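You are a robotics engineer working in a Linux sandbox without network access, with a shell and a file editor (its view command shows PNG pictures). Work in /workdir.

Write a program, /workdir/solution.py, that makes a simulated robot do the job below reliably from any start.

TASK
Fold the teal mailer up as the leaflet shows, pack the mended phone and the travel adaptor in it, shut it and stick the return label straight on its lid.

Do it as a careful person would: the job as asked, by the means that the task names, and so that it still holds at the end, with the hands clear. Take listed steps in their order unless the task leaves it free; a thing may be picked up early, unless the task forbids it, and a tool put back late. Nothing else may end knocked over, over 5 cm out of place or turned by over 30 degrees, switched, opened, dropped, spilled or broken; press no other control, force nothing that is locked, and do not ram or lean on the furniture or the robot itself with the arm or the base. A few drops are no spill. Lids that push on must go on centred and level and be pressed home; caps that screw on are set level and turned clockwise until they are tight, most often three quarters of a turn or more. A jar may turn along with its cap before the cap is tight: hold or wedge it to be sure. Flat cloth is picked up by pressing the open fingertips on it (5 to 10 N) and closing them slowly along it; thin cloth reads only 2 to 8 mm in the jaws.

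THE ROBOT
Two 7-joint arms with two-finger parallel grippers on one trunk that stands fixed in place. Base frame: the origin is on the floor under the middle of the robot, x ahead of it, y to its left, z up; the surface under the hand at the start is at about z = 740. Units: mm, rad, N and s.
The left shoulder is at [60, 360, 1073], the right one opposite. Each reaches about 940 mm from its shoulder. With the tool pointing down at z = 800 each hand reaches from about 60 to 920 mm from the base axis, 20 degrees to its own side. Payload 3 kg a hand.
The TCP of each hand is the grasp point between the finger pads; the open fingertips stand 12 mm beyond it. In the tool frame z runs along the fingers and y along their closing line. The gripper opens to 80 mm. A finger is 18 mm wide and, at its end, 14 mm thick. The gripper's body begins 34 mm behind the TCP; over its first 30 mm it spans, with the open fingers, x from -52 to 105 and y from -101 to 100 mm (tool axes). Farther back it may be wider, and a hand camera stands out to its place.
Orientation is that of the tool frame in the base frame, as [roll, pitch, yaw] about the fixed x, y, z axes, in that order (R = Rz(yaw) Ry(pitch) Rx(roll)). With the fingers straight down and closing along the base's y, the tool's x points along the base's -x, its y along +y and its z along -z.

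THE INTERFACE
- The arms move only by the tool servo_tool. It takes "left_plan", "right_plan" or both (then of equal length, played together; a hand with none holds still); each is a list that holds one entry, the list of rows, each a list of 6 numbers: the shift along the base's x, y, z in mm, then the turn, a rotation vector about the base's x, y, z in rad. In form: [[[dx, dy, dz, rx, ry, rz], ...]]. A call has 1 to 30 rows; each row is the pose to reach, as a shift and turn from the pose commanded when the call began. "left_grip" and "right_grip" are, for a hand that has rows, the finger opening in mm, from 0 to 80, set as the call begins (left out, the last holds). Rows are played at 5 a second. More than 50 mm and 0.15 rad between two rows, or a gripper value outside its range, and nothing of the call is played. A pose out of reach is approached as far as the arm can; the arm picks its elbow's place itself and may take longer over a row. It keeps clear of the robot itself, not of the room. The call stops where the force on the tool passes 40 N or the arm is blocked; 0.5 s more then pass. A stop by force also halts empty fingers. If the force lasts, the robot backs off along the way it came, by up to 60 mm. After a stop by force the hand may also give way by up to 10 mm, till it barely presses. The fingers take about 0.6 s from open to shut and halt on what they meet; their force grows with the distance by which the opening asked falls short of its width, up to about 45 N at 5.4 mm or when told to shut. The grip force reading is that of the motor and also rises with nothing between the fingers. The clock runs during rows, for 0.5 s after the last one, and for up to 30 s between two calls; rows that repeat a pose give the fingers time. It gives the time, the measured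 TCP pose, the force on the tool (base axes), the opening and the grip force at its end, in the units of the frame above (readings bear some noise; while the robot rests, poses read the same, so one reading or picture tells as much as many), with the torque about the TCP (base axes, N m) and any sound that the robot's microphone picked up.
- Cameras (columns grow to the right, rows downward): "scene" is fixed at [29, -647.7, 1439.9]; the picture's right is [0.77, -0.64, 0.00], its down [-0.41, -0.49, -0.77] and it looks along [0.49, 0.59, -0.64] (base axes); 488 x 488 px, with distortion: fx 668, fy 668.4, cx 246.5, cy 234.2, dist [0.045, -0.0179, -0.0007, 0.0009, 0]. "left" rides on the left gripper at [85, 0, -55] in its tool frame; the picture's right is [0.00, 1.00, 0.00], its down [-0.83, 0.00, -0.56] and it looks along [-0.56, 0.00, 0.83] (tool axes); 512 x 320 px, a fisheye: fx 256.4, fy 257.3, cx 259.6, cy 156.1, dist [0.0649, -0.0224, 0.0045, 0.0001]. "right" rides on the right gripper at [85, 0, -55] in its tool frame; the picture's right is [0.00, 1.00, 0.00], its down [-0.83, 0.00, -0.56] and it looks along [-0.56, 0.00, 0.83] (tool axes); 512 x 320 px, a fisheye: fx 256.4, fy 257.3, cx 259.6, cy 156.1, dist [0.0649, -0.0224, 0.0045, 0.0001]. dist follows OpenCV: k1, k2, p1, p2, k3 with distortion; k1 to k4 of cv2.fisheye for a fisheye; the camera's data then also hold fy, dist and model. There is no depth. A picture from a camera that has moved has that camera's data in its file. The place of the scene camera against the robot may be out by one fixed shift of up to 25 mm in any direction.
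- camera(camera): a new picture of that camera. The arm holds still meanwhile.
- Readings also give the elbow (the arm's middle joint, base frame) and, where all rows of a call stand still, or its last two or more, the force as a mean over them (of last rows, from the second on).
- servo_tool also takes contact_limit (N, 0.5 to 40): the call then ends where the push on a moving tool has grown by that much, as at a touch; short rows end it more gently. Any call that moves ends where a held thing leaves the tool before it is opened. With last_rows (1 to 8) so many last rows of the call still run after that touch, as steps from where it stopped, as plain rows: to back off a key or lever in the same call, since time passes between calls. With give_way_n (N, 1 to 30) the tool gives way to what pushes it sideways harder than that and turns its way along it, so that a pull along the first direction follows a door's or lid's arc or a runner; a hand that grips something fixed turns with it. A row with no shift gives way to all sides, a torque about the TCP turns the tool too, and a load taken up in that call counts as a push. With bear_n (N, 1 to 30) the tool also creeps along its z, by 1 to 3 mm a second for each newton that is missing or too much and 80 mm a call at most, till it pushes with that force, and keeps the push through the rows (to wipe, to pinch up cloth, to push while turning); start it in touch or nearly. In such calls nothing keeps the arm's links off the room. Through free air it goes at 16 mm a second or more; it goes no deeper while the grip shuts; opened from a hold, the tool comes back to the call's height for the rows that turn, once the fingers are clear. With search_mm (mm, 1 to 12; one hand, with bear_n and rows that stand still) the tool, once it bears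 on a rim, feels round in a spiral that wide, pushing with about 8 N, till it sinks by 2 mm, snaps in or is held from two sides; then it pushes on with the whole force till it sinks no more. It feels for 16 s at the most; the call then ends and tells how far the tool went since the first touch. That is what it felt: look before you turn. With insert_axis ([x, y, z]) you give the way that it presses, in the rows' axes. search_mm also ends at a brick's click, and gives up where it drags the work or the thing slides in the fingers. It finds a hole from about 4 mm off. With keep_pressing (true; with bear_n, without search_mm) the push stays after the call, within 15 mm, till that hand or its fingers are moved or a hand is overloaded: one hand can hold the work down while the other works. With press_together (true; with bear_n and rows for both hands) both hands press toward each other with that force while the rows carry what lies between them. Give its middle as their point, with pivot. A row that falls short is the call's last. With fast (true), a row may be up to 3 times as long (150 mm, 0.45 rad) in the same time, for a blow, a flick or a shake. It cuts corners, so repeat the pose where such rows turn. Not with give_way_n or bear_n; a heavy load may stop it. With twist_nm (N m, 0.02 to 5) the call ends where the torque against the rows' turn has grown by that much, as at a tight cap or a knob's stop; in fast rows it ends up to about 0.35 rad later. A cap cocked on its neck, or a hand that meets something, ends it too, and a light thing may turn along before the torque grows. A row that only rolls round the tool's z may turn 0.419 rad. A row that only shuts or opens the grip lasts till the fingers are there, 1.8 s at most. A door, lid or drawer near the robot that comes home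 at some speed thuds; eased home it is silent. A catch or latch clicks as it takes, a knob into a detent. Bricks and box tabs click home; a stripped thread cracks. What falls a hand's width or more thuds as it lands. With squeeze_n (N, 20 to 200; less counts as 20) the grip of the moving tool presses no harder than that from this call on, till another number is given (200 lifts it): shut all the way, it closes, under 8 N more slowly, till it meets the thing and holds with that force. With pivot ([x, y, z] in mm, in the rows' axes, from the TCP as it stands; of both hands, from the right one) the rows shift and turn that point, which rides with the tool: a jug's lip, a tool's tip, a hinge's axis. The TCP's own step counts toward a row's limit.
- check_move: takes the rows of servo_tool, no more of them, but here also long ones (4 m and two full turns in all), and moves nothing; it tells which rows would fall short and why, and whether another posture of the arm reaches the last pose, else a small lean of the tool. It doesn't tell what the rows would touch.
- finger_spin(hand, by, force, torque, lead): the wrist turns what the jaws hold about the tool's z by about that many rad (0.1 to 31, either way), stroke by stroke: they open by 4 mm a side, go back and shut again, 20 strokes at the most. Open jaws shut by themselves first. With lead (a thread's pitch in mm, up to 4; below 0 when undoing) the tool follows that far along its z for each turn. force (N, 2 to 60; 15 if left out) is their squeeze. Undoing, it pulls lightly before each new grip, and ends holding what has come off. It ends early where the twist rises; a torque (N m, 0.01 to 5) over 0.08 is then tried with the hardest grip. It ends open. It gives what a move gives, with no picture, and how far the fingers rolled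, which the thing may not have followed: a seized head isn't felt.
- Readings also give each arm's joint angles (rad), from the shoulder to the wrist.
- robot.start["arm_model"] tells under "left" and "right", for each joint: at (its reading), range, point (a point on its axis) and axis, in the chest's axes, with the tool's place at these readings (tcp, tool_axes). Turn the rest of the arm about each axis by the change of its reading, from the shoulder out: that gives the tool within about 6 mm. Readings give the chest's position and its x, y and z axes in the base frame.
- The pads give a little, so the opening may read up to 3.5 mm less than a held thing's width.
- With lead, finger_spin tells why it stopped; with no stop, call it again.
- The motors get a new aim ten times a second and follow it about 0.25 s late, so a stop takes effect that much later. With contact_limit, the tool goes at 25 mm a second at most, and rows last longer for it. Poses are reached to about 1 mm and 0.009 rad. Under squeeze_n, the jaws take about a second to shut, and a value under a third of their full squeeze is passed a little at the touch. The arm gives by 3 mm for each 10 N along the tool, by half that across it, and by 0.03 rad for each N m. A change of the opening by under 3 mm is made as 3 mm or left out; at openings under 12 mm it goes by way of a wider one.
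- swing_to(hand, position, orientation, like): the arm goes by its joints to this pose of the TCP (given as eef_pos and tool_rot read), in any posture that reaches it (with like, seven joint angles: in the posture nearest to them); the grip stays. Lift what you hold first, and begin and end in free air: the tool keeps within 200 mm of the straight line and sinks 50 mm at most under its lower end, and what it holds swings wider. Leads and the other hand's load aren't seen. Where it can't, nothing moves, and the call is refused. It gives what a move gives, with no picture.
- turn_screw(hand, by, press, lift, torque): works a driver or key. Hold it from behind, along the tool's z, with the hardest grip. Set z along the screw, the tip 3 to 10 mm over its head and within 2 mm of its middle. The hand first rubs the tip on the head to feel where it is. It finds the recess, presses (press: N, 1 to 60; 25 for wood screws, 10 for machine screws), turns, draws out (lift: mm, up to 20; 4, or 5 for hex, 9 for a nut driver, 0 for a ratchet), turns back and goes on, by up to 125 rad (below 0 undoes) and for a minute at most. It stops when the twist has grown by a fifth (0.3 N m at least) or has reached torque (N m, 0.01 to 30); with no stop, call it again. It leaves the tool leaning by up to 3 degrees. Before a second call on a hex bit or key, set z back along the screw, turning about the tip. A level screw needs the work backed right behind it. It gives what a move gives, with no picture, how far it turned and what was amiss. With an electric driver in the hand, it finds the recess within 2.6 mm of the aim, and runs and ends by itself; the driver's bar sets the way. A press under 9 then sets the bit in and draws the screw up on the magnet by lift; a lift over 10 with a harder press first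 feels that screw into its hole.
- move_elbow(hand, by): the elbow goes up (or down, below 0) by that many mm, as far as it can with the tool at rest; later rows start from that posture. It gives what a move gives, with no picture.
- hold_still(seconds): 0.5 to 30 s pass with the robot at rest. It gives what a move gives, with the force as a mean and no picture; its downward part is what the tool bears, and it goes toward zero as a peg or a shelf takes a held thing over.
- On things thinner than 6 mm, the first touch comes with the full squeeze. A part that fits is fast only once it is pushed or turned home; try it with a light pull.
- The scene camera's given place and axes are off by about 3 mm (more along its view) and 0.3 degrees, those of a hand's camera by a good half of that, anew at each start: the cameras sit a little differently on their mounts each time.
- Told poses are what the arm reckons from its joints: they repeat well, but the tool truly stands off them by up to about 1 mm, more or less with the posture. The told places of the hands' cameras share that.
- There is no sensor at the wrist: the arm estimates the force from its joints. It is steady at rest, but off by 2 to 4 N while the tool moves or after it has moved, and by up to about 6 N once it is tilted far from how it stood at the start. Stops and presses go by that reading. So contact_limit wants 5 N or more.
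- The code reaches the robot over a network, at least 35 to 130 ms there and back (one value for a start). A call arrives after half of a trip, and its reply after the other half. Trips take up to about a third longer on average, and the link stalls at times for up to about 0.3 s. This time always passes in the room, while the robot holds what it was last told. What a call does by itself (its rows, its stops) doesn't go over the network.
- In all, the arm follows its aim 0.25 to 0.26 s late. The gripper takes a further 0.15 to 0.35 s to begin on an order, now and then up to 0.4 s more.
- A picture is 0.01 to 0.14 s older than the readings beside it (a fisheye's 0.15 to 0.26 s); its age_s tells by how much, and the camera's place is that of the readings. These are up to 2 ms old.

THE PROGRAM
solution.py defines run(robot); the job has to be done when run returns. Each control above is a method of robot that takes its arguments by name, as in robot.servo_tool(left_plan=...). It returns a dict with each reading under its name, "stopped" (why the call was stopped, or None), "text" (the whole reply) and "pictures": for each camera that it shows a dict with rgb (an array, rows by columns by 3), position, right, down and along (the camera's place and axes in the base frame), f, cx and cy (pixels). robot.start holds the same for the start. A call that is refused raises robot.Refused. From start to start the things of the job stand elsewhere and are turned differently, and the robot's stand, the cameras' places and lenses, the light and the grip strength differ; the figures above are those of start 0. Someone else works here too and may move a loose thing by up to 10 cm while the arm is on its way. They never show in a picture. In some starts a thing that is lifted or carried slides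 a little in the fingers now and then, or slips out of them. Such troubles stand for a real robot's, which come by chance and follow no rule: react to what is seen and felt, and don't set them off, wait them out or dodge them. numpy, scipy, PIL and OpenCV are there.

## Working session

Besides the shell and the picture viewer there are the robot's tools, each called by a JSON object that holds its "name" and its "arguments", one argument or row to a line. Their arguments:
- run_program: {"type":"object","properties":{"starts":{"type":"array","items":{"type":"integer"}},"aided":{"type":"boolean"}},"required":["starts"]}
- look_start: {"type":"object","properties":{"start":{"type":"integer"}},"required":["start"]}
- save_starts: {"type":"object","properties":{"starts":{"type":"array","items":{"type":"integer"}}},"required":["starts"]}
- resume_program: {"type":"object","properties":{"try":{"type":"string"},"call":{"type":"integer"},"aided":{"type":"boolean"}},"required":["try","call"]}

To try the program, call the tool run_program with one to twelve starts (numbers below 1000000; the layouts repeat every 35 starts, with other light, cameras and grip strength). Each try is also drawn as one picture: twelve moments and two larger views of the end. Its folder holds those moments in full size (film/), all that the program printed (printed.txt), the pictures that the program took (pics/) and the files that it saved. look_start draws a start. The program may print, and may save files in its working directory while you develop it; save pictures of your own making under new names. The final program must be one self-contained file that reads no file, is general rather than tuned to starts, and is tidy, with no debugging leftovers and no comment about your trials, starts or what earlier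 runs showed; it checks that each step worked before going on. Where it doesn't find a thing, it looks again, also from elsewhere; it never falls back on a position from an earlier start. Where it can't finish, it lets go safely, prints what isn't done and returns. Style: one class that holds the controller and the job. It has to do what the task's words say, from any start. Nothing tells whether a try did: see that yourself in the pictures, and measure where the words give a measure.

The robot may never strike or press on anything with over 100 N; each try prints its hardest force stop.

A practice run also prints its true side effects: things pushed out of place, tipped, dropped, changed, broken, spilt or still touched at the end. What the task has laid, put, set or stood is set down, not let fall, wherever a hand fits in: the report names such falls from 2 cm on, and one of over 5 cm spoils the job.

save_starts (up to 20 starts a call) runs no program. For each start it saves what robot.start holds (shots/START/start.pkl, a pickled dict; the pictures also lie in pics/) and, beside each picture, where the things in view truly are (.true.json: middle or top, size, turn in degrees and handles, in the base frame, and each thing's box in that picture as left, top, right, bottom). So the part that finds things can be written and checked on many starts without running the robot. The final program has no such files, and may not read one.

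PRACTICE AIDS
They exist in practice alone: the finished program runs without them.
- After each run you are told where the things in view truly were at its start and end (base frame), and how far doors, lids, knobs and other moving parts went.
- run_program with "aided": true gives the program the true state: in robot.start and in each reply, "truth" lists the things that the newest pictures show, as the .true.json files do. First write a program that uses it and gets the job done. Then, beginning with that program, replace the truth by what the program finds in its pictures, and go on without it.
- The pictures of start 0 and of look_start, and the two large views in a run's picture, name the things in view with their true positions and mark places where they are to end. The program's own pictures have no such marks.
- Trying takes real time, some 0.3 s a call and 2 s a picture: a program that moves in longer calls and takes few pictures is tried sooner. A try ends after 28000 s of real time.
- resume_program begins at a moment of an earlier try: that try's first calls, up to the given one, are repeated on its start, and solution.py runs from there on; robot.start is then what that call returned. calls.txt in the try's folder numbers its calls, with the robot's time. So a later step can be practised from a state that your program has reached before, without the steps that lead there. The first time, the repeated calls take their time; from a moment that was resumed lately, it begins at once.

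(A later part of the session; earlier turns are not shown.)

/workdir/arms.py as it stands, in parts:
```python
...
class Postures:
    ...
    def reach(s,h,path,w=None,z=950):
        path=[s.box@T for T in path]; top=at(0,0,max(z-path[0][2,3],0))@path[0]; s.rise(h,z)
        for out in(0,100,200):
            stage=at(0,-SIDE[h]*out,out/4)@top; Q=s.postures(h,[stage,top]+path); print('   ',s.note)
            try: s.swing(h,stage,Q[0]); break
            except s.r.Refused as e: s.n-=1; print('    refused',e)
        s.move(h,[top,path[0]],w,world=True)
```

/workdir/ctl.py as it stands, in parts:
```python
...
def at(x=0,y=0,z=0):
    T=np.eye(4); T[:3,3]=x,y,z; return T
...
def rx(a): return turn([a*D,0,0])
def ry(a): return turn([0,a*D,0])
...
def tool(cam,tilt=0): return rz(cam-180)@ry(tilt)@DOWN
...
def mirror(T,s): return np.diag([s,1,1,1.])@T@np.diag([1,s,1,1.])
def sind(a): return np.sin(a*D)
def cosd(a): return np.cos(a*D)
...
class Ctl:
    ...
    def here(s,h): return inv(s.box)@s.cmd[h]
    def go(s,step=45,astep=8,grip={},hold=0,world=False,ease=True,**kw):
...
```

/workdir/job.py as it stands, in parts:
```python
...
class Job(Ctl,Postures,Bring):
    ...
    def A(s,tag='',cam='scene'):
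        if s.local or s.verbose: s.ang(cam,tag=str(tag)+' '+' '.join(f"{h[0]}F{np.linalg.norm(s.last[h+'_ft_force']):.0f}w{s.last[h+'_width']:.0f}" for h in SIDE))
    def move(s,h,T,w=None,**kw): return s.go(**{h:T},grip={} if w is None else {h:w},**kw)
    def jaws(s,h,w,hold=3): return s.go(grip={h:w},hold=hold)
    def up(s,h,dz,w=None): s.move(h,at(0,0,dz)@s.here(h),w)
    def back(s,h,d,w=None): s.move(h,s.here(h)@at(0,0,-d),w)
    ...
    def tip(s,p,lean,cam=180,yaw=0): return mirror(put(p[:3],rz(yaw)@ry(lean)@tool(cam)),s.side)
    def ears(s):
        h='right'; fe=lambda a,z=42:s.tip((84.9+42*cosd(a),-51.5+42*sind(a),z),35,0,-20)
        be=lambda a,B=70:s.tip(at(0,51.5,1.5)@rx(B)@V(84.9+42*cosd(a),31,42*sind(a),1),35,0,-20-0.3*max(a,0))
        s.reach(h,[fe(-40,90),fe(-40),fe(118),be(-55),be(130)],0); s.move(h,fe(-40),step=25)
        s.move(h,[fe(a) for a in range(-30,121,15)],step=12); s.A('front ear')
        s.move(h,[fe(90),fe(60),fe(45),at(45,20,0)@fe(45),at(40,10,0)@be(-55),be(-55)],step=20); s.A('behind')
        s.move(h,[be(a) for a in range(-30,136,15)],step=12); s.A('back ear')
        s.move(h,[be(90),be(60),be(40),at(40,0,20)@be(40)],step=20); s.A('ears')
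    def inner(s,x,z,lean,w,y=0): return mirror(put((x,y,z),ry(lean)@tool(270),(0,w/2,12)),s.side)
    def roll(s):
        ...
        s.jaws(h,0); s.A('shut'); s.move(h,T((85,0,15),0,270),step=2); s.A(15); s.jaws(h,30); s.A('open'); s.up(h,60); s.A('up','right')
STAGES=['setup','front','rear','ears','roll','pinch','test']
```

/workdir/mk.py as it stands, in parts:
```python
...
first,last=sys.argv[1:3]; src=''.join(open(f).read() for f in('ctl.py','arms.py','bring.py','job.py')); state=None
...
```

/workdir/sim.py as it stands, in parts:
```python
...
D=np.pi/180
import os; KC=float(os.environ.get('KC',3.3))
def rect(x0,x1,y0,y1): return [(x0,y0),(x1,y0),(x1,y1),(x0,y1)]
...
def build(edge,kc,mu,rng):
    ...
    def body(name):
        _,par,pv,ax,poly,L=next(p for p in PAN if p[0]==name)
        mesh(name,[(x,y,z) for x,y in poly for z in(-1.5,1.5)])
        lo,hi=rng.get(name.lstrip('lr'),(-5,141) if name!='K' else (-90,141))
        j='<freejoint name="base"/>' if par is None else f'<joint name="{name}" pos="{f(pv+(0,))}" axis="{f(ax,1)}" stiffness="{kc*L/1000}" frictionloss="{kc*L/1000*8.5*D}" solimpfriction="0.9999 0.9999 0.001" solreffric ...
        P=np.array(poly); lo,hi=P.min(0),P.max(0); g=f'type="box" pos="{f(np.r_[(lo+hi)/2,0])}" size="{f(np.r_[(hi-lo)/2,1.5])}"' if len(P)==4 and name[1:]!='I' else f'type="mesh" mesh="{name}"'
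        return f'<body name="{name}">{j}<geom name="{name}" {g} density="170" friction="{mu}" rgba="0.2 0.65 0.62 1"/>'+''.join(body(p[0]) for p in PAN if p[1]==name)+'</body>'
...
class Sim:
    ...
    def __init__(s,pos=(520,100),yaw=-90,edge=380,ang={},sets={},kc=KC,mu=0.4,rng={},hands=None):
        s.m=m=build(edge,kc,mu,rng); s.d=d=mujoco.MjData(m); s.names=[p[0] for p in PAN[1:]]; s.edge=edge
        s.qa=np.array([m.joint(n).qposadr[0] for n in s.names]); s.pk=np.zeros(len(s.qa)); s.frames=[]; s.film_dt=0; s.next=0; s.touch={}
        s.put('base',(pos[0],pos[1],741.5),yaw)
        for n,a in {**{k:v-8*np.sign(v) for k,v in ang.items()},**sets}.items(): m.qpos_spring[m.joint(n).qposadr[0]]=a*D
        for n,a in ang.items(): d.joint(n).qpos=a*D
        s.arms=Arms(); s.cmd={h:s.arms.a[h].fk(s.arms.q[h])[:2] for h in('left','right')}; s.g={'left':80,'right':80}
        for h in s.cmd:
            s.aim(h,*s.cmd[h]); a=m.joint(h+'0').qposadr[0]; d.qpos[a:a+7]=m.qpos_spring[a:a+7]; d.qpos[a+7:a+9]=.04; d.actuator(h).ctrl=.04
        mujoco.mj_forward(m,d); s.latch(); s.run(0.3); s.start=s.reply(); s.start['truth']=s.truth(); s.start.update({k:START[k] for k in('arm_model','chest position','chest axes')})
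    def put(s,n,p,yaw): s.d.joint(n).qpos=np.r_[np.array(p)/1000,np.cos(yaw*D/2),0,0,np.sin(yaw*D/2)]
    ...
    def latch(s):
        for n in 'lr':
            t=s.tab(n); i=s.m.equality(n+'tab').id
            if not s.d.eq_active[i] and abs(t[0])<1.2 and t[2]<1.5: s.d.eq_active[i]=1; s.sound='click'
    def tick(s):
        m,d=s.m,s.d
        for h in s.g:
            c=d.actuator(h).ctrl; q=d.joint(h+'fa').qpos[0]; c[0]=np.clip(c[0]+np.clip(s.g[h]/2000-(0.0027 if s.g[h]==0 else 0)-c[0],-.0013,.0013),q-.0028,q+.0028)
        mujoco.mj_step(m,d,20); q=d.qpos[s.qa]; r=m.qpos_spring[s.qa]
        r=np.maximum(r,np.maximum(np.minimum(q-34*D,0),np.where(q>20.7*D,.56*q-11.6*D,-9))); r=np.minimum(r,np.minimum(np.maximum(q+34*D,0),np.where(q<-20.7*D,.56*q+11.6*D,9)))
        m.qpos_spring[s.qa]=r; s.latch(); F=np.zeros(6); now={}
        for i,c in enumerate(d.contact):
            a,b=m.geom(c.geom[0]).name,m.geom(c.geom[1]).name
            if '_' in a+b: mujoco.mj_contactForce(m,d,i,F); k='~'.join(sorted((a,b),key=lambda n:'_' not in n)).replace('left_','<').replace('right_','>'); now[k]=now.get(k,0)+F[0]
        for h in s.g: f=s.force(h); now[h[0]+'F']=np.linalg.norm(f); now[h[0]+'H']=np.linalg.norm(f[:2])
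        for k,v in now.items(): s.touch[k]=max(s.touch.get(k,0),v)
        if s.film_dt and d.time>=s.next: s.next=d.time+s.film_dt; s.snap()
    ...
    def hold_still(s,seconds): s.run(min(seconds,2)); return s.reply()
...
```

```bash
cd /workdir && python3 - <<'E'
s=open('sim.py').read()
s=s.replace('stiffness="{kc*L/1000}" frictionloss="{kc*L/1000*8.5*D}"','stiffness="{kc*L/1000*.886/(11.5*D)}" frictionloss="{kc*L/1000*.114}"').replace("os.environ.get('KC',3.3)","os.environ.get('KC',2.5)").replace('damping="{kc*L/1000*0.03}"','damping="{kc*L/1000*0.04}"')
s=s.replace("s.pk=np.zeros(len(s.qa));","s.pk=np.zeros(len(s.qa)); s.ji=[m.joint(n).id for n in s.names]; s.k0=m.jnt_stiffness[s.ji].copy();")
s=s.replace("        m.qpos_spring[s.qa]=r; s.latch();","        s.pk=np.maximum(s.pk,np.abs(q)/D); m.jnt_stiffness[s.ji]=s.k0*11.5/np.maximum(11.5,np.minimum(s.pk,.44*s.pk+11.6))*(1+.003*np.maximum(s.pk-11.5,0))\n        m.qpos_spring[s.qa]=r; s.latch();")
open('sim.py','w').write(s)
s=open('job.py').read()
a=s.index("    def inner(s"); 
s=s[:a]+'''    def inner(s,x,z,lean,w,y=-18): return mirror(put((x,y,z),rx(12)@ry(lean)@tool(270),(0,w/2,12)),s.side)
    def roll(s):
        h,o='right','left'; G=s.here(o); T=lambda x,y,z,lean=40:s.tip((x,y,z),lean,0,-90); N=s.inner
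        s.reach(h,[T(208,-70,70),T(205,-20,30),T(131,-30,98),N(95,104,25,64),N(48,26,0,48)],0,z=900); s.go(**{h:T(208,-70,32),o:at(0,15,62)@G},step=15); s.A('tilted')
        s.move(h,[T(208,-15,30),T(206,-15,42)],step=15)
        s.go(**{h:T(203,-30,48),o:G},step=15); s.A('level')
        s.move(h,[T(195,-30,58),T(179,-30,74),T(157,-30,90),T(131,-30,98),T(104,-30,98),N(88,100,20,0)],step=15); s.A('raised')
        s.move(h,N(90,104,25,64),64,step=8)
        s.move(h,[N(*p,64) for p in((76,98,25),(63,88,25),(57,74,25),(48,62,25),(43,50,20))],step=10); s.A('over')
        s.move(h,[N(45,38,10,56),N(48,28,0,48)],52,step=5); s.A('down')
    def pinch(s):
        h='right'
        for w,x in((30,78),(0,85)): s.move(h,s.inner(x,30,0,0),w,step=4,hold=2); s.A(w)
    def stand(s):
        o='left'; P=lambda x,y,z:put((x,y,z),rx(-30)@tool(90))
        s.jaws(o,30); s.A('let go'); s.back(o,60); s.reach(o,[P(-250,145,60),P(-50,145,48),P(-50,62,52)],0)
        s.move(o,P(-50,145,48)); s.A('behind')
        for y in(110,85,70,62): s.move(o,P(-50,y,50),step=10); s.A(y)
    def test(s):
        h='right'; N=s.inner
        for z in(26,23,20): s.move(h,N(85,z,0,0),step=2); s.A(z)
        s.jaws(h,11,6); s.A('loose'); s.move(h,N(85,17,0,0),step=2); s.A(17); s.jaws(h,0); s.A('shut'); s.move(h,N(85,14,0,0),step=2); s.A(14)
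STAGES=['setup','front','rear','ears','roll','pinch','stand','test']
'''
open('job.py','w').write(s)
E
time python3 off.py 1 7 200,30,0.8 2>&1 | cut -c1-260 | tail -32
```

```text
== ears
    right margin 0.36 out 295 [-0.81, 0.65, 1.35, 2.48, -1.28, 0.18, 0.36]
[65] front ear lF9w2 rF7w-0 B=67 F=89 rfe=138 | base [-2.8  0.3  2.8] yaw -90.1 tilt 1 | <finb~F:2 >fina~rfe:9 >finb~rfe:4 lF:13 lH:13 rF:11 rH:11 | l:j4 0.52 r:j4 0.60 gap 99PP
[67] behind lF4w2 rF5w-0 B=71 F=89 rbe=9 rfe=73 | base [-1.   0.1  2.9] yaw -90.4 tilt 2 | >fina~rbe:6 >fina~rfe:5 lF:8 | l:j4 0.52 r:j6 0.46 gap 118PP
[69] back ear lF4w2 rF4w-0 B=66 F=89 rbe=135 rfe=73 | base [-2.   2.1  3.1] yaw -89.1 tilt 2 | >fina~rbe:7 | l:j4 0.52 r:j6 0.45 gap 31PP
[71] ears lF3w2 rF0w-0 B=63 F=89 rbe=71 rfe=73 | base [-1.6  1.7  3.2] yaw -89.4 tilt 2 | >fina~rbe:4 | l:j4 0.52 r:j7 0.55 gap 58PP
== roll
    right margin 0.40 out 46 [-1.06, -0.6, 2.11, 2.51, 1.66, -0.14, -0.47]
[76] tilted lF1w2 rF0w-0 B=64 F=53 rbe=71 rfe=72 | base [-0.9  4.2 34.3] yaw -90.0 tilt 39 |  | l:j4 0.50 r:j6 0.43 gap 152PP
[79] level lF12w3 rF5w-0 B=65 F=87 lO=3 rbe=71 rfe=73 rI=4 rO=19 rT=5 | base [ 0.5  5.7 10.4] yaw -88.1 tilt 4 | <finb~F:10 >fina~rI:4 lF:12 | l:j4 0.50 r:j2 0.50 gap 147LP
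[81] raised lF9w2 rF6w-0 B=64 F=87 lO=2 rbe=90 rfe=90 rI=5 rO=90 rT=8 | base [-1.8  3.5  7.5] yaw -89.0 tilt 4 | <finb~F:15 >fina~rI:6 lF:12 | l:j4 0.52 r:j6 0.59 gap 45LP
[84] over lF4w2 rF9w64 B=64 F=89 rbe=93 rfe=89 rI=60 rO=89 rT=59 | base [-2.9  1.9  3.1] yaw -89.4 tilt 1 | >fina~rI:11 >pada~rI:11 lF:8 rF:16 rH:9 | l:j4 0.52 r:j3 0.48 gap 42LP
[86] down lF2w2 rF7w52 B=65 F=90 rbe=89 rfe=89 rI=82 rO=88 rT=58 | base [-2.5  1.8  3.4] yaw -89.3 tilt 1 | >pada~rI:8 rF:12 | l:j4 0.52 r:j3 0.52 gap 17PP
== pinch
[88] 30 lF5w2 rF8w31 B=65 F=89 rbe=89 rfe=89 rI=98 rO=88 rT=54 | base [0.2 1.4 3.4] yaw -89.8 tilt 2 | >finb~rO:3 >pada~rI:9 >padb~rO:11 >palm~rT:6 rF:10 rH:9 | l:j4 0.52 r:j3 0.63 gap 20PP
[90] 0 lF2w2 rF7w9 B=65 F=88 rbe=90 rfe=89 rI=125 rO=90 rT=54 | base [-0.8  1.4  3.4] yaw -89.9 tilt 2 | >pada~rI:54 >padb~rO:50 >palm~rT:11 rF:10 rH:9 | l:j4 0.52 r:j3 0.63 gap 26PP
== stand
[92] let go lF0w30 rF1w9 B=66 F=88 rbe=90 rfe=89 rI=125 rO=90 rT=54 | base [-0.   2.3  2.7] yaw -89.9 tilt 1 | >pada~rI:53 >padb~rO:52 | l:j4 0.52 r:j3 0.63 gap 30PP
    left margin 0.40 out 330 [-0.3, 0.69, 0.38, 1.38, -0.21, 1.64, -3.04]
[98] behind lF0w-0 rF1w8 B=66 F=83 rbe=90 rfe=89 rI=124 rO=90 rT=55 | base [0.1 3.2 2.8] yaw -90.0 tilt 1 | >pada~rI:53 >padb~rO:52 >palm~rT:8 | l:j4 0.44 r:j3 0.63 gap 35PP
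[100] 110 lF1w-0 rF1w8 B=66 F=82 L=3 rbe=90 rfe=89 rI=124 rO=90 rT=55 | base [-0.   3.1  3.1] yaw -89.8 tilt 1 | <l7~K:1 >pada~rI:51 >padb~rO:51 >palm~rT:5 | l:j2 0.76 r:j3 0.63 gap 102BW
[102] 85 lF2w-0 rF2w8 B=66 F=82 L=9 rbe=90 rfe=89 rI=124 rO=90 rT=55 | base [-0.6  3.4  5.3] yaw -89.4 tilt 4 | <l7~K:3 >pada~rI:52 >padb~rO:52 | l:j2 0.86 r:j3 0.63 gap 88BW
[104] 70 lF6w-0 rF7w8 B=66 F=82 L=8 rbe=90 rfe=89 rI=124 rO=90 rT=55 | base [-1.4  1.   7.9] yaw -87.6 tilt 7 | <fina~B:9 <l7~K:3 <l7~L:6 >pada~rI:52 >padb~rO:54 lF:12 lH:11 rF:12 rH:11 | l:j7 0.91 r:j3 0.63 gap 78BW
[106] 62 lF8w-0 rF9w8 B=66 F=82 L=6 rbe=90 rfe=89 rI=125 rO=90 rT=55 | base [-1.7 -2.6  9.3] yaw -85.7 tilt 9 | <fina~B:12 <l7~L:2 <palm~L:3 >pada~rI:52 >padb~rO:54 lF:14 lH:14 rF:14 rH:13 | l:j7 0.91 r:j3 0.63 gap 72BW
== test
[108] 26 lF8w-0 rF16w8 B=66 F=82 L=6 rbe=90 rfe=89 rI=125 rO=90 rT=55 | base [-1.7 -2.6  9.2] yaw -85.7 tilt 9 | <fina~B:8 <l7~L:2 <palm~L:1 >pada~rI:54 >padb~rO:54 lF:10 lH:10 rF:19 rH:11 | l:j7 0.91 r:j3 0.62 gap 73BW
[110] 23 lF10w-0 rF24w8 B=66 F=81 L=6 rbe=90 rfe=89 rI=124 rO=90 rT=56 | base [-1.3 -2.8  9. ] yaw -85.6 tilt 8 | <fina~B:7 <l7~L:2 <palm~L:2 >pada~rI:53 >padb~rO:55 lF:10 lH:10 rF:26 rH:11 | l:j7 0.91 r:j3 0.62 gap 74BW
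[112] 20 lF8w-0 rF28w8 B=67 F=81 L=6 rbe=90 rfe=89 rI=124 rO=90 rT=56 | base [-1.2 -3.   8.9] yaw -85.6 tilt 8 | <fina~B:7 <l7~L:2 <palm~L:2 >pada~rI:60 >padb~rO:55 >palm~rT:14 lF:11 lH:10 rF:35 rH:18 | l:j7 0.91 r:j3 0.61 gap 75BW
[114] loose lF7w-0 rF28w14 B=67 F=81 L=6 rbe=90 rfe=89 rI=119 rO=89 rT=53 | base [-0.7 -3.1  8.9] yaw -85.5 tilt 8 | <fina~B:5 <l7~L:1 <palm~L:2 >finb~rO:2 >pada~rI:35 >padb~rO:32 >palm~rT:24 lF:8 rF:30 | l:j7 0.91 r:j3 0.61 gap 76BW
[116] 17 lF7w-0 rF37w14 B=67 F=81 L=6 rbe=90 rfe=89 rI=119 rO=89 rT=53 | base [-0.6 -3.1  8.8] yaw -85.5 tilt 8 | <fina~B:5 <l7~L:1 <palm~L:2 >finb~rO:3 >pada~rI:30 >padb~rO:24 >palm~rT:33 rF:38 | l:j7 0.91 r:j3 0.61 gap 76BW
[118] shut lF7w-0 rF36w9 B=67 F=81 L=6 rbe=90 rfe=89 rI=123 rO=90 rT=56 | base [-1.1 -3.1  8.9] yaw -85.6 tilt 8 | <fina~B:4 <l7~L:1 <palm~L:3 >finb~rO:15 >pada~rI:38 >padb~rO:47 >palm~rT:38 rF:38 | l:j7 0.91 r:j3 0.61 gap 77BW
[120] HALT force right 40 B=67 F=81 L=4 rbe=90 rfe=89 rI=124 rO=90 rT=56 | base [-1.  -2.6 10.2] yaw -86.6 tilt 10 | <fina~B:5 <l7~L:2 <palm~L:1 >finb~rO:6 >pada~rI:51 >padb~rO:49 >palm~rT:34 rF:40 rH:9 | l:j0 9.00 r:j0 9.00 gap 999
real	0m23.933s
user	0m23.904s
sys	0m0.112s
```

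```bash
cd /workdir && python3 - <<'E'
s=open('job.py').read()
s=s.replace("""        s.move(h,[fe(90),fe(60),fe(45),at(45,20,0)@fe(45),at(40,10,0)""","""        if s.skip: return s.move(h,[fe(90),fe(60),fe(45),at(45,20,0)@fe(45)])
        s.move(h,[fe(90),fe(60),fe(45),at(45,20,0)@fe(45),at(40,10,0)""").replace("    side=1\n","    side=1; skip=True\n")
s=s.replace("def inner(s,x,z,lean,w,y=-18): return mirror(put((x,y,z),rx(12)@ry(lean)","def inner(s,x,z,lean,w,y=0): return mirror(put((x,y,z),ry(lean)")
s=s.replace("'pinch','stand','test']","'pinch','test']")
a=s.index("    def test(s)"); b=s.index("STAGES=")
s=s[:a]+'''    def test(s):
        h='right'; N=s.inner
        for z in(24,21,18): s.move(h,N(85,z,0,0),step=2); s.A(z); print(s.last[h+'_eef_pos'])
        s.jaws(h,30); s.A('open'); s.up(h,60); s.A('up','right')
'''+s[b:]
open('job.py','w').write(s)
E
python3 mk.py ears test 47
```

```text
resume 047_start33 call 73
```

{"name": "resume_program", "arguments": {
  "try": "047_start33",
  "call": 73,
  "aided": true
}}

```text
start 33: the program ran to its end; ended at 145 s after 35 calls; force stops 0; side effects: ret box front is still touched; picture: runs/051_start33/film.png
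truly, at the start (base frame, mm): teal mailer middle [545.0, 33.0, 741.0], turned -99.0 degrees; mended phone middle [655.0, 378.0, 748.0], turned 86.0 degrees; teal mailer inside top [549.0, 32.0, 743.0], turned -99.0 degrees; travel adaptor middle [496.0, 517.0, 751.0], turned 148.0 degrees; return label middle [546.0, -275.0, 815.0], turned -81.0 degrees; label feeder middle [596.0, -267.0, 777.0], turned -81.0 degrees; teal mailer right lid wing middle [692.0, -92.0, 741.0], turned to 0.0 degrees (shut 90.0, open 0.0); teal mailer right back ear middle [609.0, -86.0, 741.0], turned to 0.0 degrees (shut 90.0, open 0.0); teal mailer right wall top middle [521.0, -120.0, 741.0], turned to -0.0 degrees (shut 90.0, open 0.0); teal mailer right outer wall middle [526.0, -86.0, 741.0], turned to -0.0 degrees (shut 90.0, open 0.0); teal mailer right inner wall middle [516.0, -154.0, 741.0], turned to -0.0 degrees (shut 90.0, open 0.0); teal mailer lid middle [707.0, 7.0, 741.0], turned to -0.0 degrees (shut 90.0, open 0.0); teal mailer left inner wall middle [574.0, 219.0, 741.0], turned to -0.0 degrees (shut 90.0, open 0.0); teal mailer back wall middle [627.0, 20.0, 741.0], turned to -0.0 degrees (shut 90.0, open 0.0); teal mailer left wall top middle [569.0, 186.0, 741.0], turned to -0.0 degrees (shut 90.0, open 0.0); teal mailer tuck flap middle [784.0, -5.0, 741.0], turned to -0.0 degrees (shut 90.0, open 0.0)
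truly, at the end (base frame, mm): teal mailer middle [522.0, 128.0, 742.0], turned -90.0 degrees; mended phone middle [655.0, 378.0, 748.0], turned 86.0 degrees; teal mailer inside top [526.0, 128.0, 743.0], turned -90.0 degrees; travel adaptor middle [496.0, 517.0, 751.0], turned 148.0 degrees; return label middle [546.0, -275.0, 815.0], turned -81.0 degrees; teal mailer left front ear middle [471.0, 235.0, 772.0], turned to 0.7 degrees (shut 90.0, open 0.0); teal mailer right front ear middle [493.0, 36.0, 771.0], turned to 73.6 degrees (shut 90.0, open 0.0); teal mailer front wall middle [471.0, 127.0, 773.0], turned to 91.1 degrees (shut 90.0, open 0.0); teal mailer left outer wall middle [521.0, 248.0, 742.0], turned to 0.8 degrees (shut 90.0, open 0.0); teal mailer right outer wall middle [522.0, 8.0, 742.0], turned to 0.5 degrees (shut 90.0, open 0.0); teal mailer right back ear middle [591.0, 20.0, 766.0], turned to 0.9 degrees (shut 90.0, open 0.0); teal mailer right wall top middle [522.0, -26.0, 744.0], turned to 39.8 degrees (shut 90.0, open 0.0); teal mailer left wall top middle [521.0, 282.0, 742.0], turned to 1.3 degrees (shut 90.0, open 0.0); teal mailer right inner wall middle [522.0, -52.0, 766.0], turned to -0.1 degrees (shut 90.0, open 0.0); teal mailer right lid wing middle [641.0, 28.0, 832.0], turned to 0.1 degrees (shut 90.0, open 0.0); teal mailer back wall middle [592.0, 128.0, 767.0], turned to 52.9 degrees (shut 90.0, open 0.0)
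truly, parts that move: teal mailer right lid wing turns from 90 (shut) to 0 (open) degrees: 0 at the start, 0 to 0.1 on the way, 0.1 at the end; teal mailer right back ear turns from 90 (shut) to 0 (open) degrees: 0 at the start, 0 to 0.9 on the way, 0.9 at the end; teal mailer right wall top turns from 90 (shut) to 0 (open) degrees: -0 at the start, -0.1 to 39.9 on the way, 39.8 at the end; teal mailer right outer wall turns from 90 (shut) to 0 (open) degrees: -0 at the start, -0 to 2.9 on the way, 0.5 at the end; teal mailer right inner wall turns from 90 (shut) to 0 (open) degrees: -0 at the start, -0.1 to 12.6 on the way, -0.1 at the end; teal mailer lid turns from 90 (shut) to 0 (open) degrees: -0 at the start, -0 to 0.4 on the way, 0.3 at the end; teal mailer left inner wall turns from 90 (shut) to 0 (open) degrees: -0 at the start, -0 to 1.3 on the way, 1.3 at the end; teal mailer back wall turns from 90 (shut) to 0 (open) degrees: -0 at the start, -0 to 61.9 on the way, 52.9 at the end
== ears 73 100
    right margin 0.36 out 295 [-0.81, 0.65, 1.35, 2.48, -1.28, 0.18, 0.36]
[78] front ear lF11w3 rF6w0 B=62 F=91 rfe=145 | base [1. 1. 2.] yaw -90.0 tilt 0
== roll 79 110
    right margin 0.40 out 46 [-0.97, -0.69, 2.02, 2.53, 1.64, -0.04, -0.4]
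[84] tilted lF2w3 rF2w0 B=62 F=57 rfe=74 | base [ 2.  7. 31.] yaw -90.0 tilt 34
[87] level lF18w3 rF4w0 B=53 F=90 lO=3 lT=2 rfe=74 rI=13 rO=3 rT=33 | base [ 5.  7. 10.] yaw -88.0 tilt 5
[89] raised lF15w3 rF0w0 F=91 lO=3 rfe=74 rT=40 | base [5. 2. 5.] yaw -90.0 tilt 3
[92] over lF15w3 rF1w64 B=53 F=91 lO=2 rfe=74 rT=40 | base [5. 2. 5.] yaw -90.0 tilt 2
[94] down lF14w3 rF1w52 B=53 F=91 lO=2 rfe=79 rT=40 | base [5. 2. 5.] yaw -90.0 tilt 2
== pinch 94 134
[96] 30 lF14w3 rF1w30 B=53 F=91 lO=2 rfe=86 rT=40 | base [4. 2. 5.] yaw -90.0 tilt 2
[98] 0 lF13w3 rF4w3 B=53 F=91 lO=2 rfe=92 rT=40 | base [4. 2. 5.] yaw -90.0 tilt 2
== test 98 137
[100] 24 lF11w3 rF4w3 B=53 F=91 rfe=91 rT=40 | base [3. 2. 2.] yaw -90.0 tilt 1
[520.7, 44.0, 776.9]
[102] 21 lF10w3 rF7w3 B=53 F=91 rfe=91 rT=40 | base [2. 2. 1.] yaw -90.0 tilt 0
[520.8, 43.9, 775.2]
[104] 18 lF11w3 rF13w3 B=53 F=92 rfe=91 rT=40 | base [2. 2. 1.] yaw -90.0 tilt 0
[521.0, 43.9, 774.9]
[106] open lF12w3 rF1w30 B=53 F=91 rfe=75 rT=40 | base [2. 2. 2.] yaw -90.0 tilt 0
[108] up lF11w3 rF2w30 B=53 F=91 rfe=74 rT=40 | base [2. 2. 2.] yaw -90.0 tilt 0
```

```bash
cd /workdir && python3 - <<'E'
s=open('job.py').read()
s=s.replace("""        if s.skip: return s.move(h,[fe(90),fe(60),fe(45),at(45,20,0)@fe(45)])
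""","""        if s.skip:
            s.move(h,[fe(90),fe(60),fe(45)]); s.A('once'); s.move(h,[fe(a) for a in range(60,121,15)],step=12); s.r.hold_still(seconds=30); s.n+=1
            s.move(h,[fe(90),fe(60),fe(45)]); s.A('held 30'); s.move(h,[fe(a) for a in (60,75,90,105,120,105,90,75,60,45)*4],step=20); s.A('4x')
""")
s=s.replace("def inner(s,x,z,lean,w,y=0): return mirror(put((x,y,z),ry(lean)","def inner(s,x,z,lean,w,y=-14): return mirror(put((x,y,z),rx(10)@ry(lean)")
s=s.replace("'pinch','test']","'pinch','stand','test']")
s=s.replace("s.move(o,P(-50,145,48)); s.A('behind')","s.move(o,P(-50,145,48)); s.A('behind'); s.jaws('right',12,5); s.A('loose')")
s=s.replace("        for z in(24,21,18): s.move(h,N(85,z,0,0),step=2)","        s.jaws(h,0)\n        for z in(26,23,20): s.move(h,N(85,z,0,0),step=2)")
s=s.replace("for w,x in((30,78),(0,85)): s.move(h,s.inner(x,30,0,0)","for w,x in((30,78),(0,85)): s.move(h,s.inner(x,32,0,0)")
open('job.py','w').write(s)
E
python3 mk.py ears test 47
```

```text
resume 047_start33 call 73
```

{"name": "resume_program", "arguments": {
  "try": "047_start33",
  "call": 73,
  "aided": true
}}

```text
start 33: the program ran to its end; ended at 218 s after 67 calls; force stops 0; side effects: ret box lid is still touched; ret box right side is still touched; ret box right inner is still touched; ret box flap is still touched; picture: runs/052_start33/film.png
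truly, at the start (base frame, mm): teal mailer middle [545.0, 33.0, 741.0], turned -99.0 degrees; mended phone middle [655.0, 378.0, 748.0], turned 86.0 degrees; teal mailer inside top [549.0, 32.0, 743.0], turned -99.0 degrees; travel adaptor middle [496.0, 517.0, 751.0], turned 148.0 degrees; return label middle [546.0, -275.0, 815.0], turned -81.0 degrees; label feeder middle [596.0, -267.0, 777.0], turned -81.0 degrees; teal mailer right lid wing middle [692.0, -92.0, 741.0], turned to 0.0 degrees (shut 90.0, open 0.0); teal mailer right back ear middle [609.0, -86.0, 741.0], turned to 0.0 degrees (shut 90.0, open 0.0); teal mailer right wall top middle [521.0, -120.0, 741.0], turned to -0.0 degrees (shut 90.0, open 0.0); teal mailer right outer wall middle [526.0, -86.0, 741.0], turned to -0.0 degrees (shut 90.0, open 0.0); teal mailer right inner wall middle [516.0, -154.0, 741.0], turned to -0.0 degrees (shut 90.0, open 0.0); teal mailer lid middle [707.0, 7.0, 741.0], turned to -0.0 degrees (shut 90.0, open 0.0); teal mailer left inner wall middle [574.0, 219.0, 741.0], turned to -0.0 degrees (shut 90.0, open 0.0); teal mailer back wall middle [627.0, 20.0, 741.0], turned to -0.0 degrees (shut 90.0, open 0.0); teal mailer left wall top middle [569.0, 186.0, 741.0], turned to -0.0 degrees (shut 90.0, open 0.0); teal mailer tuck flap middle [784.0, -5.0, 741.0], turned to -0.0 degrees (shut 90.0, open 0.0)
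truly, at the end (base frame, mm): teal mailer middle [497.0, 118.0, 776.0], turned -74.0 degrees; mended phone middle [655.0, 378.0, 748.0], turned 86.0 degrees; teal mailer inside top [501.0, 119.0, 777.0], turned -74.0 degrees; travel adaptor middle [496.0, 517.0, 751.0], turned 148.0 degrees; return label middle [546.0, -275.0, 815.0], turned -81.0 degrees; teal mailer right inner wall middle [517.0, 57.0, 827.0], turned to 108.8 degrees (shut 90.0, open 0.0); teal mailer right outer wall middle [522.0, 39.0, 822.0], turned to 89.3 degrees (shut 90.0, open 0.0); teal mailer right front ear middle [485.0, 34.0, 827.0], turned to 89.2 degrees (shut 90.0, open 0.0); teal mailer right wall top middle [522.0, 48.0, 855.0], turned to 46.8 degrees (shut 90.0, open 0.0); teal mailer back wall middle [558.0, 139.0, 800.0], turned to 70.6 degrees (shut 90.0, open 0.0); teal mailer right back ear middle [560.0, 54.0, 822.0], turned to 89.2 degrees (shut 90.0, open 0.0); teal mailer lid middle [566.0, 155.0, 878.0], turned to 24.0 degrees (shut 90.0, open 0.0); teal mailer left back ear middle [528.0, 241.0, 780.0], turned to 0.1 degrees (shut 90.0, open 0.0); teal mailer front wall middle [441.0, 108.0, 810.0], turned to 75.4 degrees (shut 90.0, open 0.0); teal mailer left lid wing middle [539.0, 250.0, 861.0], turned to 1.1 degrees (shut 90.0, open 0.0); teal mailer right lid wing middle [592.0, 60.0, 895.0], turned to 1.0 degrees (shut 90.0, open 0.0)
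truly, parts that move: teal mailer right lid wing turns from 90 (shut) to 0 (open) degrees: 0 at the start, 0 to 1 on the way, 1 at the end; teal mailer right back ear turns from 90 (shut) to 0 (open) degrees: 0 at the start, 0 to 138.9 on the way, 89.2 at the end; teal mailer right wall top turns from 90 (shut) to 0 (open) degrees: -0 at the start, -0.1 to 58.7 on the way, 46.8 at the end; teal mailer right outer wall turns from 90 (shut) to 0 (open) degrees: -0 at the start, -0 to 90.5 on the way, 89.3 at the end; teal mailer right inner wall turns from 90 (shut) to 0 (open) degrees: -0 at the start, -0.1 to 122.1 on the way, 108.8 at the end; teal mailer lid turns from 90 (shut) to 0 (open) degrees: -0 at the start, -0.2 to 38.1 on the way, 24 at the end; teal mailer left inner wall turns from 90 (shut) to 0 (open) degrees: -0 at the start, -0 to -0 on the way, -0 at the end; teal mailer back wall turns from 90 (shut) to 0 (open) degrees: -0 at the start, -0 to 70.6 on the way, 70.6 at the end
8] behind lF13w4 rF6w0 F=92 rbe=35 rfe=86 | base [-6.  8.  1.] yaw -84.0 tilt 0
[90] back ear lF10w3 rF3w0 B=62 F=92 rbe=139 rfe=86 | base [1. 2. 2.] yaw -89.0 tilt 0
[92] ears lF8w3 rF1w0 F=92 rbe=72 rfe=86 | base [1. 2. 2.] yaw -90.0 tilt 0
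== roll 92 160
    right margin 0.40 out 46 [2.2, 0.74, -1.15, 2.54, 1.64, 0.0, -0.38]
[97] tilted lF1w3 rF3w0 B=60 F=57 rfe=86 | base [ 2.  6. 32.] yaw -90.0 tilt 35
[100] level lF9w3 rF1w0 B=60 F=90 rfe=86 rI=5 rO=27 rT=6 | base [1. 6. 2.] yaw -88.0 tilt 0
[102] raised lF9w3 rF3w0 F=91 rbe=90 rfe=90 rI=10 rO=90 rT=13 | base [1. 3. 2.] yaw -89.0 tilt 0
[105] over lF8w3 rF3w64 B=60 F=91 rbe=89 rfe=90 rI=61 rO=90 rT=56 | base [1. 3. 1.] yaw -89.0 tilt 0
[107] down lF8w3 rF12w52 B=60 F=91 rbe=87 rfe=89 rI=84 rO=86 rT=58 | base [0. 3. 2.] yaw -89.0 tilt 0
== pinch 107 184
[109] 30 lF9w3 rF1w30 B=60 F=91 rbe=88 rfe=89 rI=99 rO=88 rT=53 | base [1. 2. 2.] yaw -90.0 tilt 0
[111] 0 lF9w3 rF2w9 B=60 F=91 rbe=90 rfe=90 rI=122 rO=90 rT=57 | base [0. 2. 1.] yaw -89.0 tilt 0
== stand 111 187
[113] let go lF2w30 rF1w9 B=61 F=91 rbe=90 rfe=90 rI=122 rO=90 rT=58 | base [-1.  2.  2.] yaw -90.0 tilt 0
    left margin 0.40 out 330 [-0.29, 0.69, 0.36, 1.38, -0.2, 1.64, -3.05]
[119] behind lF2w0 rF1w9 B=61 F=91 rbe=90 rfe=90 rI=121 rO=90 rT=59 | base [0. 2. 2.] yaw -90.0 tilt 0
[121] loose lF2w0 rF1w13 B=61 F=77 rbe=90 rfe=90 rI=121 rO=90 rT=51 | base [2. 2. 2.] yaw -89.0 tilt 0
[123] 110 lF4w0 rF3w13 B=61 F=78 L=11 rbe=90 rfe=90 rI=121 rO=90 rT=53 | base [ 0. -3.  4.] yaw -86.0 tilt 3
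[125] 85 lF4w0 rF5w14 B=61 F=78 L=22 rbe=90 rfe=90 rI=121 rO=90 rT=54 | base [-2. -9.  5.] yaw -82.0 tilt 4
[127] 70 lF4w0 rF5w14 B=61 F=78 L=33 rbe=90 rfe=90 rI=121 rO=90 rT=55 | base [ -2. -11.   5.] yaw -80.0 tilt 4
[129] 62 lF5w0 rF7w14 B=61 F=78 L=37 rbe=90 rfe=90 rI=121 rO=90 rT=56 | base [ -2. -13.   6.] yaw -79.0 tilt 5
== test 129 208
[132] 26 lF7w0 rF20w11 B=61 F=78 L=37 rbe=90 rfe=90 rI=121 rO=90 rT=58 | base [ -2. -13.   5.] yaw -79.0 tilt 4
[503.4, 45.1, 784.8]
[134] 23 lF7w0 rF27w11 B=62 F=78 L=38 rbe=90 rfe=90 rI=121 rO=90 rT=58 | base [ -3. -12.   5.] yaw -79.0 tilt 4
[503.6, 45.3, 784.6]
[136] 20 lF8w0 rF32w11 B=62 F=78 L=38 rbe=90 rfe=90 rI=121 rO=90 rT=59 | base [ -3. -12.   5.] yaw -79.0 tilt 4
[503.8, 45.4, 784.3]
[138] open lF1w0 rF17w30 B=67 F=77 L=23 rbe=90 rfe=90 rI=106 rO=90 rT=55 | base [  4. -23.   1.] yaw -74.0 tilt 0
[140] up lF2w0 rF2w30 B=71 F=75 L=24 rbe=89 rfe=89 rI=109 rO=89 rT=47 | base [ 12. -23.  36.] yaw -74.0 tilt 11
```

```bash
cd /workdir && head -12 runs/052_start33/printed.txt
```

```text
== ears 73 100
    right margin 0.36 out 295 [-0.81, 0.65, 1.35, 2.48, -1.28, 0.18, 0.36]
[78] front ear lF11w3 rF6w0 B=62 F=91 rfe=145 | base [1. 1. 2.] yaw -90.0 tilt 0
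[80] once lF12w3 rF2w0 B=62 F=92 rfe=74 | base [1. 2. 1.] yaw -90.0 tilt 0
[84] held 30 lF11w3 rF2w0 B=62 F=92 rfe=86 | base [1. 2. 1.] yaw -90.0 tilt 0
[86] 4x lF10w3 rF2w0 B=62 F=91 rfe=86 | base [2. 2. 2.] yaw -90.0 tilt 0
[88] behind lF13w4 rF6w0 F=92 rbe=35 rfe=86 | base [-6.  8.  1.] yaw -84.0 tilt 0
[90] back ear lF10w3 rF3w0 B=62 F=92 rbe=139 rfe=86 | base [1. 2. 2.] yaw -89.0 tilt 0
[92] ears lF8w3 rF1w0 F=92 rbe=72 rfe=86 | base [1. 2. 2.] yaw -90.0 tilt 0
== roll 92 160
    right margin 0.40 out 46 [2.2, 0.74, -1.15, 2.54, 1.64, 0.0, -0.38]
[97] tilted lF1w3 rF3w0 B=60 F=57 rfe=86 | base [ 2.  6. 32.] yaw -90.0 tilt 35
```

```bash
cd /workdir && cp job.py job_keep.py && cp runs/047_start33/ears.pkl runs/047_start33/test.pkl && python3 - <<'E'
s=open('job.py').read()
a=s.index("    def test(s)"); b=s.index("STAGES=")
s=s[:a]+'''    def test(s):
        h='right'; fe=lambda a,z=42:s.tip((84.9+42*cosd(a),-51.5+42*sind(a),z),35,0,-20)
        s.reach(h,[fe(-40,90),fe(-40),fe(118)],0); s.move(h,fe(-40),step=25); s.move(h,[fe(a) for a in range(-30,46,15)],step=12)
        for top,t in((105,0),(105,2),(105,4),(105,8),(105,16),(105,30),(105,60),(135,0),(135,30)):
            s.move(h,[fe(a) for a in range(60,top+1,15)],step=12)
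            if t==0: s.A('at')
            for k in range(0,t,30): s.r.hold_still(seconds=min(t,30)); s.n+=1
            s.move(h,[fe(90),fe(60),fe(45)]); s.A(t); print(s.th['teal mailer right front ear']['now'])
        s.r.hold_still(seconds=30); s.r.hold_still(seconds=30); s.A('later'); print(s.th['teal mailer right front ear']['now'])
'''+s[b:]
open('job.py','w').write(s)
E
python3 mk.py test test 47
```

```text
resume 047_start33 call 73
```

{"name": "resume_program", "arguments": {
  "try": "047_start33",
  "call": 73,
  "aided": true
}}

```text
start 33: the program ran to its end; ended at 352 s after 44 calls; force stops 0; side effects: ret box front is still touched; picture: runs/053_start33/film.png
truly, at the start (base frame, mm): teal mailer middle [545.0, 33.0, 741.0], turned -99.0 degrees; mended phone middle [655.0, 378.0, 748.0], turned 86.0 degrees; teal mailer inside top [549.0, 32.0, 743.0], turned -99.0 degrees; travel adaptor middle [496.0, 517.0, 751.0], turned 148.0 degrees; return label middle [546.0, -275.0, 815.0], turned -81.0 degrees; label feeder middle [596.0, -267.0, 777.0], turned -81.0 degrees; teal mailer right lid wing middle [692.0, -92.0, 741.0], turned to 0.0 degrees (shut 90.0, open 0.0); teal mailer right back ear middle [609.0, -86.0, 741.0], turned to 0.0 degrees (shut 90.0, open 0.0); teal mailer right wall top middle [521.0, -120.0, 741.0], turned to -0.0 degrees (shut 90.0, open 0.0); teal mailer right outer wall middle [526.0, -86.0, 741.0], turned to -0.0 degrees (shut 90.0, open 0.0); teal mailer right inner wall middle [516.0, -154.0, 741.0], turned to -0.0 degrees (shut 90.0, open 0.0); teal mailer lid middle [707.0, 7.0, 741.0], turned to -0.0 degrees (shut 90.0, open 0.0); teal mailer left inner wall middle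 [574.0, 219.0, 741.0], turned to -0.0 degrees (shut 90.0, open 0.0); teal mailer back wall middle [627.0, 20.0, 741.0], turned to -0.0 degrees (shut 90.0, open 0.0); teal mailer left wall top middle [569.0, 186.0, 741.0], turned to -0.0 degrees (shut 90.0, open 0.0); teal mailer tuck flap middle [784.0, -5.0, 741.0], turned to -0.0 degrees (shut 90.0, open 0.0)
truly, at the end (base frame, mm): teal mailer middle [522.0, 128.0, 742.0], turned -90.0 degrees; mended phone middle [655.0, 378.0, 748.0], turned 86.0 degrees; teal mailer inside top [526.0, 128.0, 743.0], turned -90.0 degrees; travel adaptor middle [496.0, 517.0, 751.0], turned 148.0 degrees; teal mailer right front ear middle [494.0, 47.0, 771.0], turned to 100.4 degrees (shut 90.0, open 0.0); teal mailer left front ear middle [471.0, 235.0, 772.0], turned to 1.0 degrees (shut 90.0, open 0.0); teal mailer right outer wall middle [523.0, 8.0, 742.0], turned to 0.1 degrees (shut 90.0, open 0.0); teal mailer front wall middle [471.0, 127.0, 773.0], turned to 91.3 degrees (shut 90.0, open 0.0); teal mailer right wall top middle [523.0, -27.0, 742.0], turned to -0.1 degrees (shut 90.0, open 0.0); teal mailer left outer wall middle [521.0, 248.0, 742.0], turned to 0.2 degrees (shut 90.0, open 0.0); teal mailer right inner wall middle [523.0, -61.0, 742.0], turned to -0.1 degrees (shut 90.0, open 0.0); teal mailer right back ear middle [588.0, 20.0, 768.0], turned to 0.0 degrees (shut 90.0, open 0.0); teal mailer left wall top middle [521.0, 282.0, 742.0], turned to 0.0 degrees (shut 90.0, open 0.0); teal mailer left back ear middle [587.0, 235.0, 768.0], turned to 0.1 degrees (shut 90.0, open 0.0); teal mailer back wall middle [588.0, 128.0, 770.0], turned to 62.2 degrees (shut 90.0, open 0.0); teal mailer right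 lid wing middle [627.0, 28.0, 841.0], turned to 0.1 degrees (shut 90.0, open 0.0)
truly, parts that move: teal mailer right lid wing turns from 90 (shut) to 0 (open) degrees: 0 at the start, 0 to 0.1 on the way, 0.1 at the end; teal mailer right back ear turns from 90 (shut) to 0 (open) degrees: 0 at the start, 0 to 0 on the way, 0 at the end; teal mailer right wall top turns from 90 (shut) to 0 (open) degrees: -0 at the start, -0.1 to -0 on the way, -0.1 at the end; teal mailer right outer wall turns from 90 (shut) to 0 (open) degrees: -0 at the start, -0 to 0.2 on the way, 0.1 at the end; teal mailer right inner wall turns from 90 (shut) to 0 (open) degrees: -0 at the start, -0.1 to -0 on the way, -0.1 at the end; teal mailer lid turns from 90 (shut) to 0 (open) degrees: -0 at the start, -0 to 0.4 on the way, 0.4 at the end; teal mailer left inner wall turns from 90 (shut) to 0 (open) degrees: -0 at the start, -0 to -0 on the way, -0 at the end; teal mailer back wall turns from 90 (shut) to 0 (open) degrees: -0 at the start, -0 to 62.2 on the way, 62.2 at the end
== test 73 100
    right margin 0.40 out 330 [-0.79, 0.59, 1.33, 2.49, -1.21, 0.13, 0.31]
[79] at lF12w3 rF4w0 B=62 F=91 rfe=134 | base [1. 2. 2.] yaw -89.0 tilt 0
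[81] 0 lF14w3 rF2w0 B=62 F=91 rfe=68 | base [2. 2. 2.] yaw -90.0 tilt 0
68.1
[85] 2 lF12w3 rF1w0 B=62 F=91 rfe=75 | base [2. 2. 2.] yaw -90.0 tilt 0
74.9
[89] 4 lF11w3 rF2w0 B=62 F=91 rfe=78 | base [2. 2. 2.] yaw -90.0 tilt 0
77.9
[93] 8 lF12w3 rF2w0 B=62 F=91 rfe=78 | base [2. 2. 2.] yaw -90.0 tilt 0
78.1
[97] 16 lF12w3 rF2w0 B=62 F=91 rfe=79 | base [2. 2. 2.] yaw -90.0 tilt 0
78.9
[101] 30 lF13w3 rF2w0 B=62 F=91 rfe=79 | base [2. 2. 2.] yaw -90.0 tilt 0
78.9
[106] 60 lF11w3 rF1w0 B=62 F=91 rfe=79 | base [2. 2. 2.] yaw -90.0 tilt 0
79.2
[108] at lF12w3 rF9w0 B=62 F=91 rfe=168 | base [2. 0. 1.] yaw -91.0 tilt 0
[110] 0 lF12w3 rF2w0 B=62 F=92 rfe=87 | base [2. 2. 2.] yaw -90.0 tilt 0
86.9
[114] 30 lF10w3 rF1w0 B=62 F=92 rfe=100 | base [2. 2. 2.] yaw -90.0 tilt 0
100.5
[115] later lF10w3 rF1w0 B=62 F=91 rfe=100 | base [2. 2. 2.] yaw -90.0 tilt 0
100.4
```

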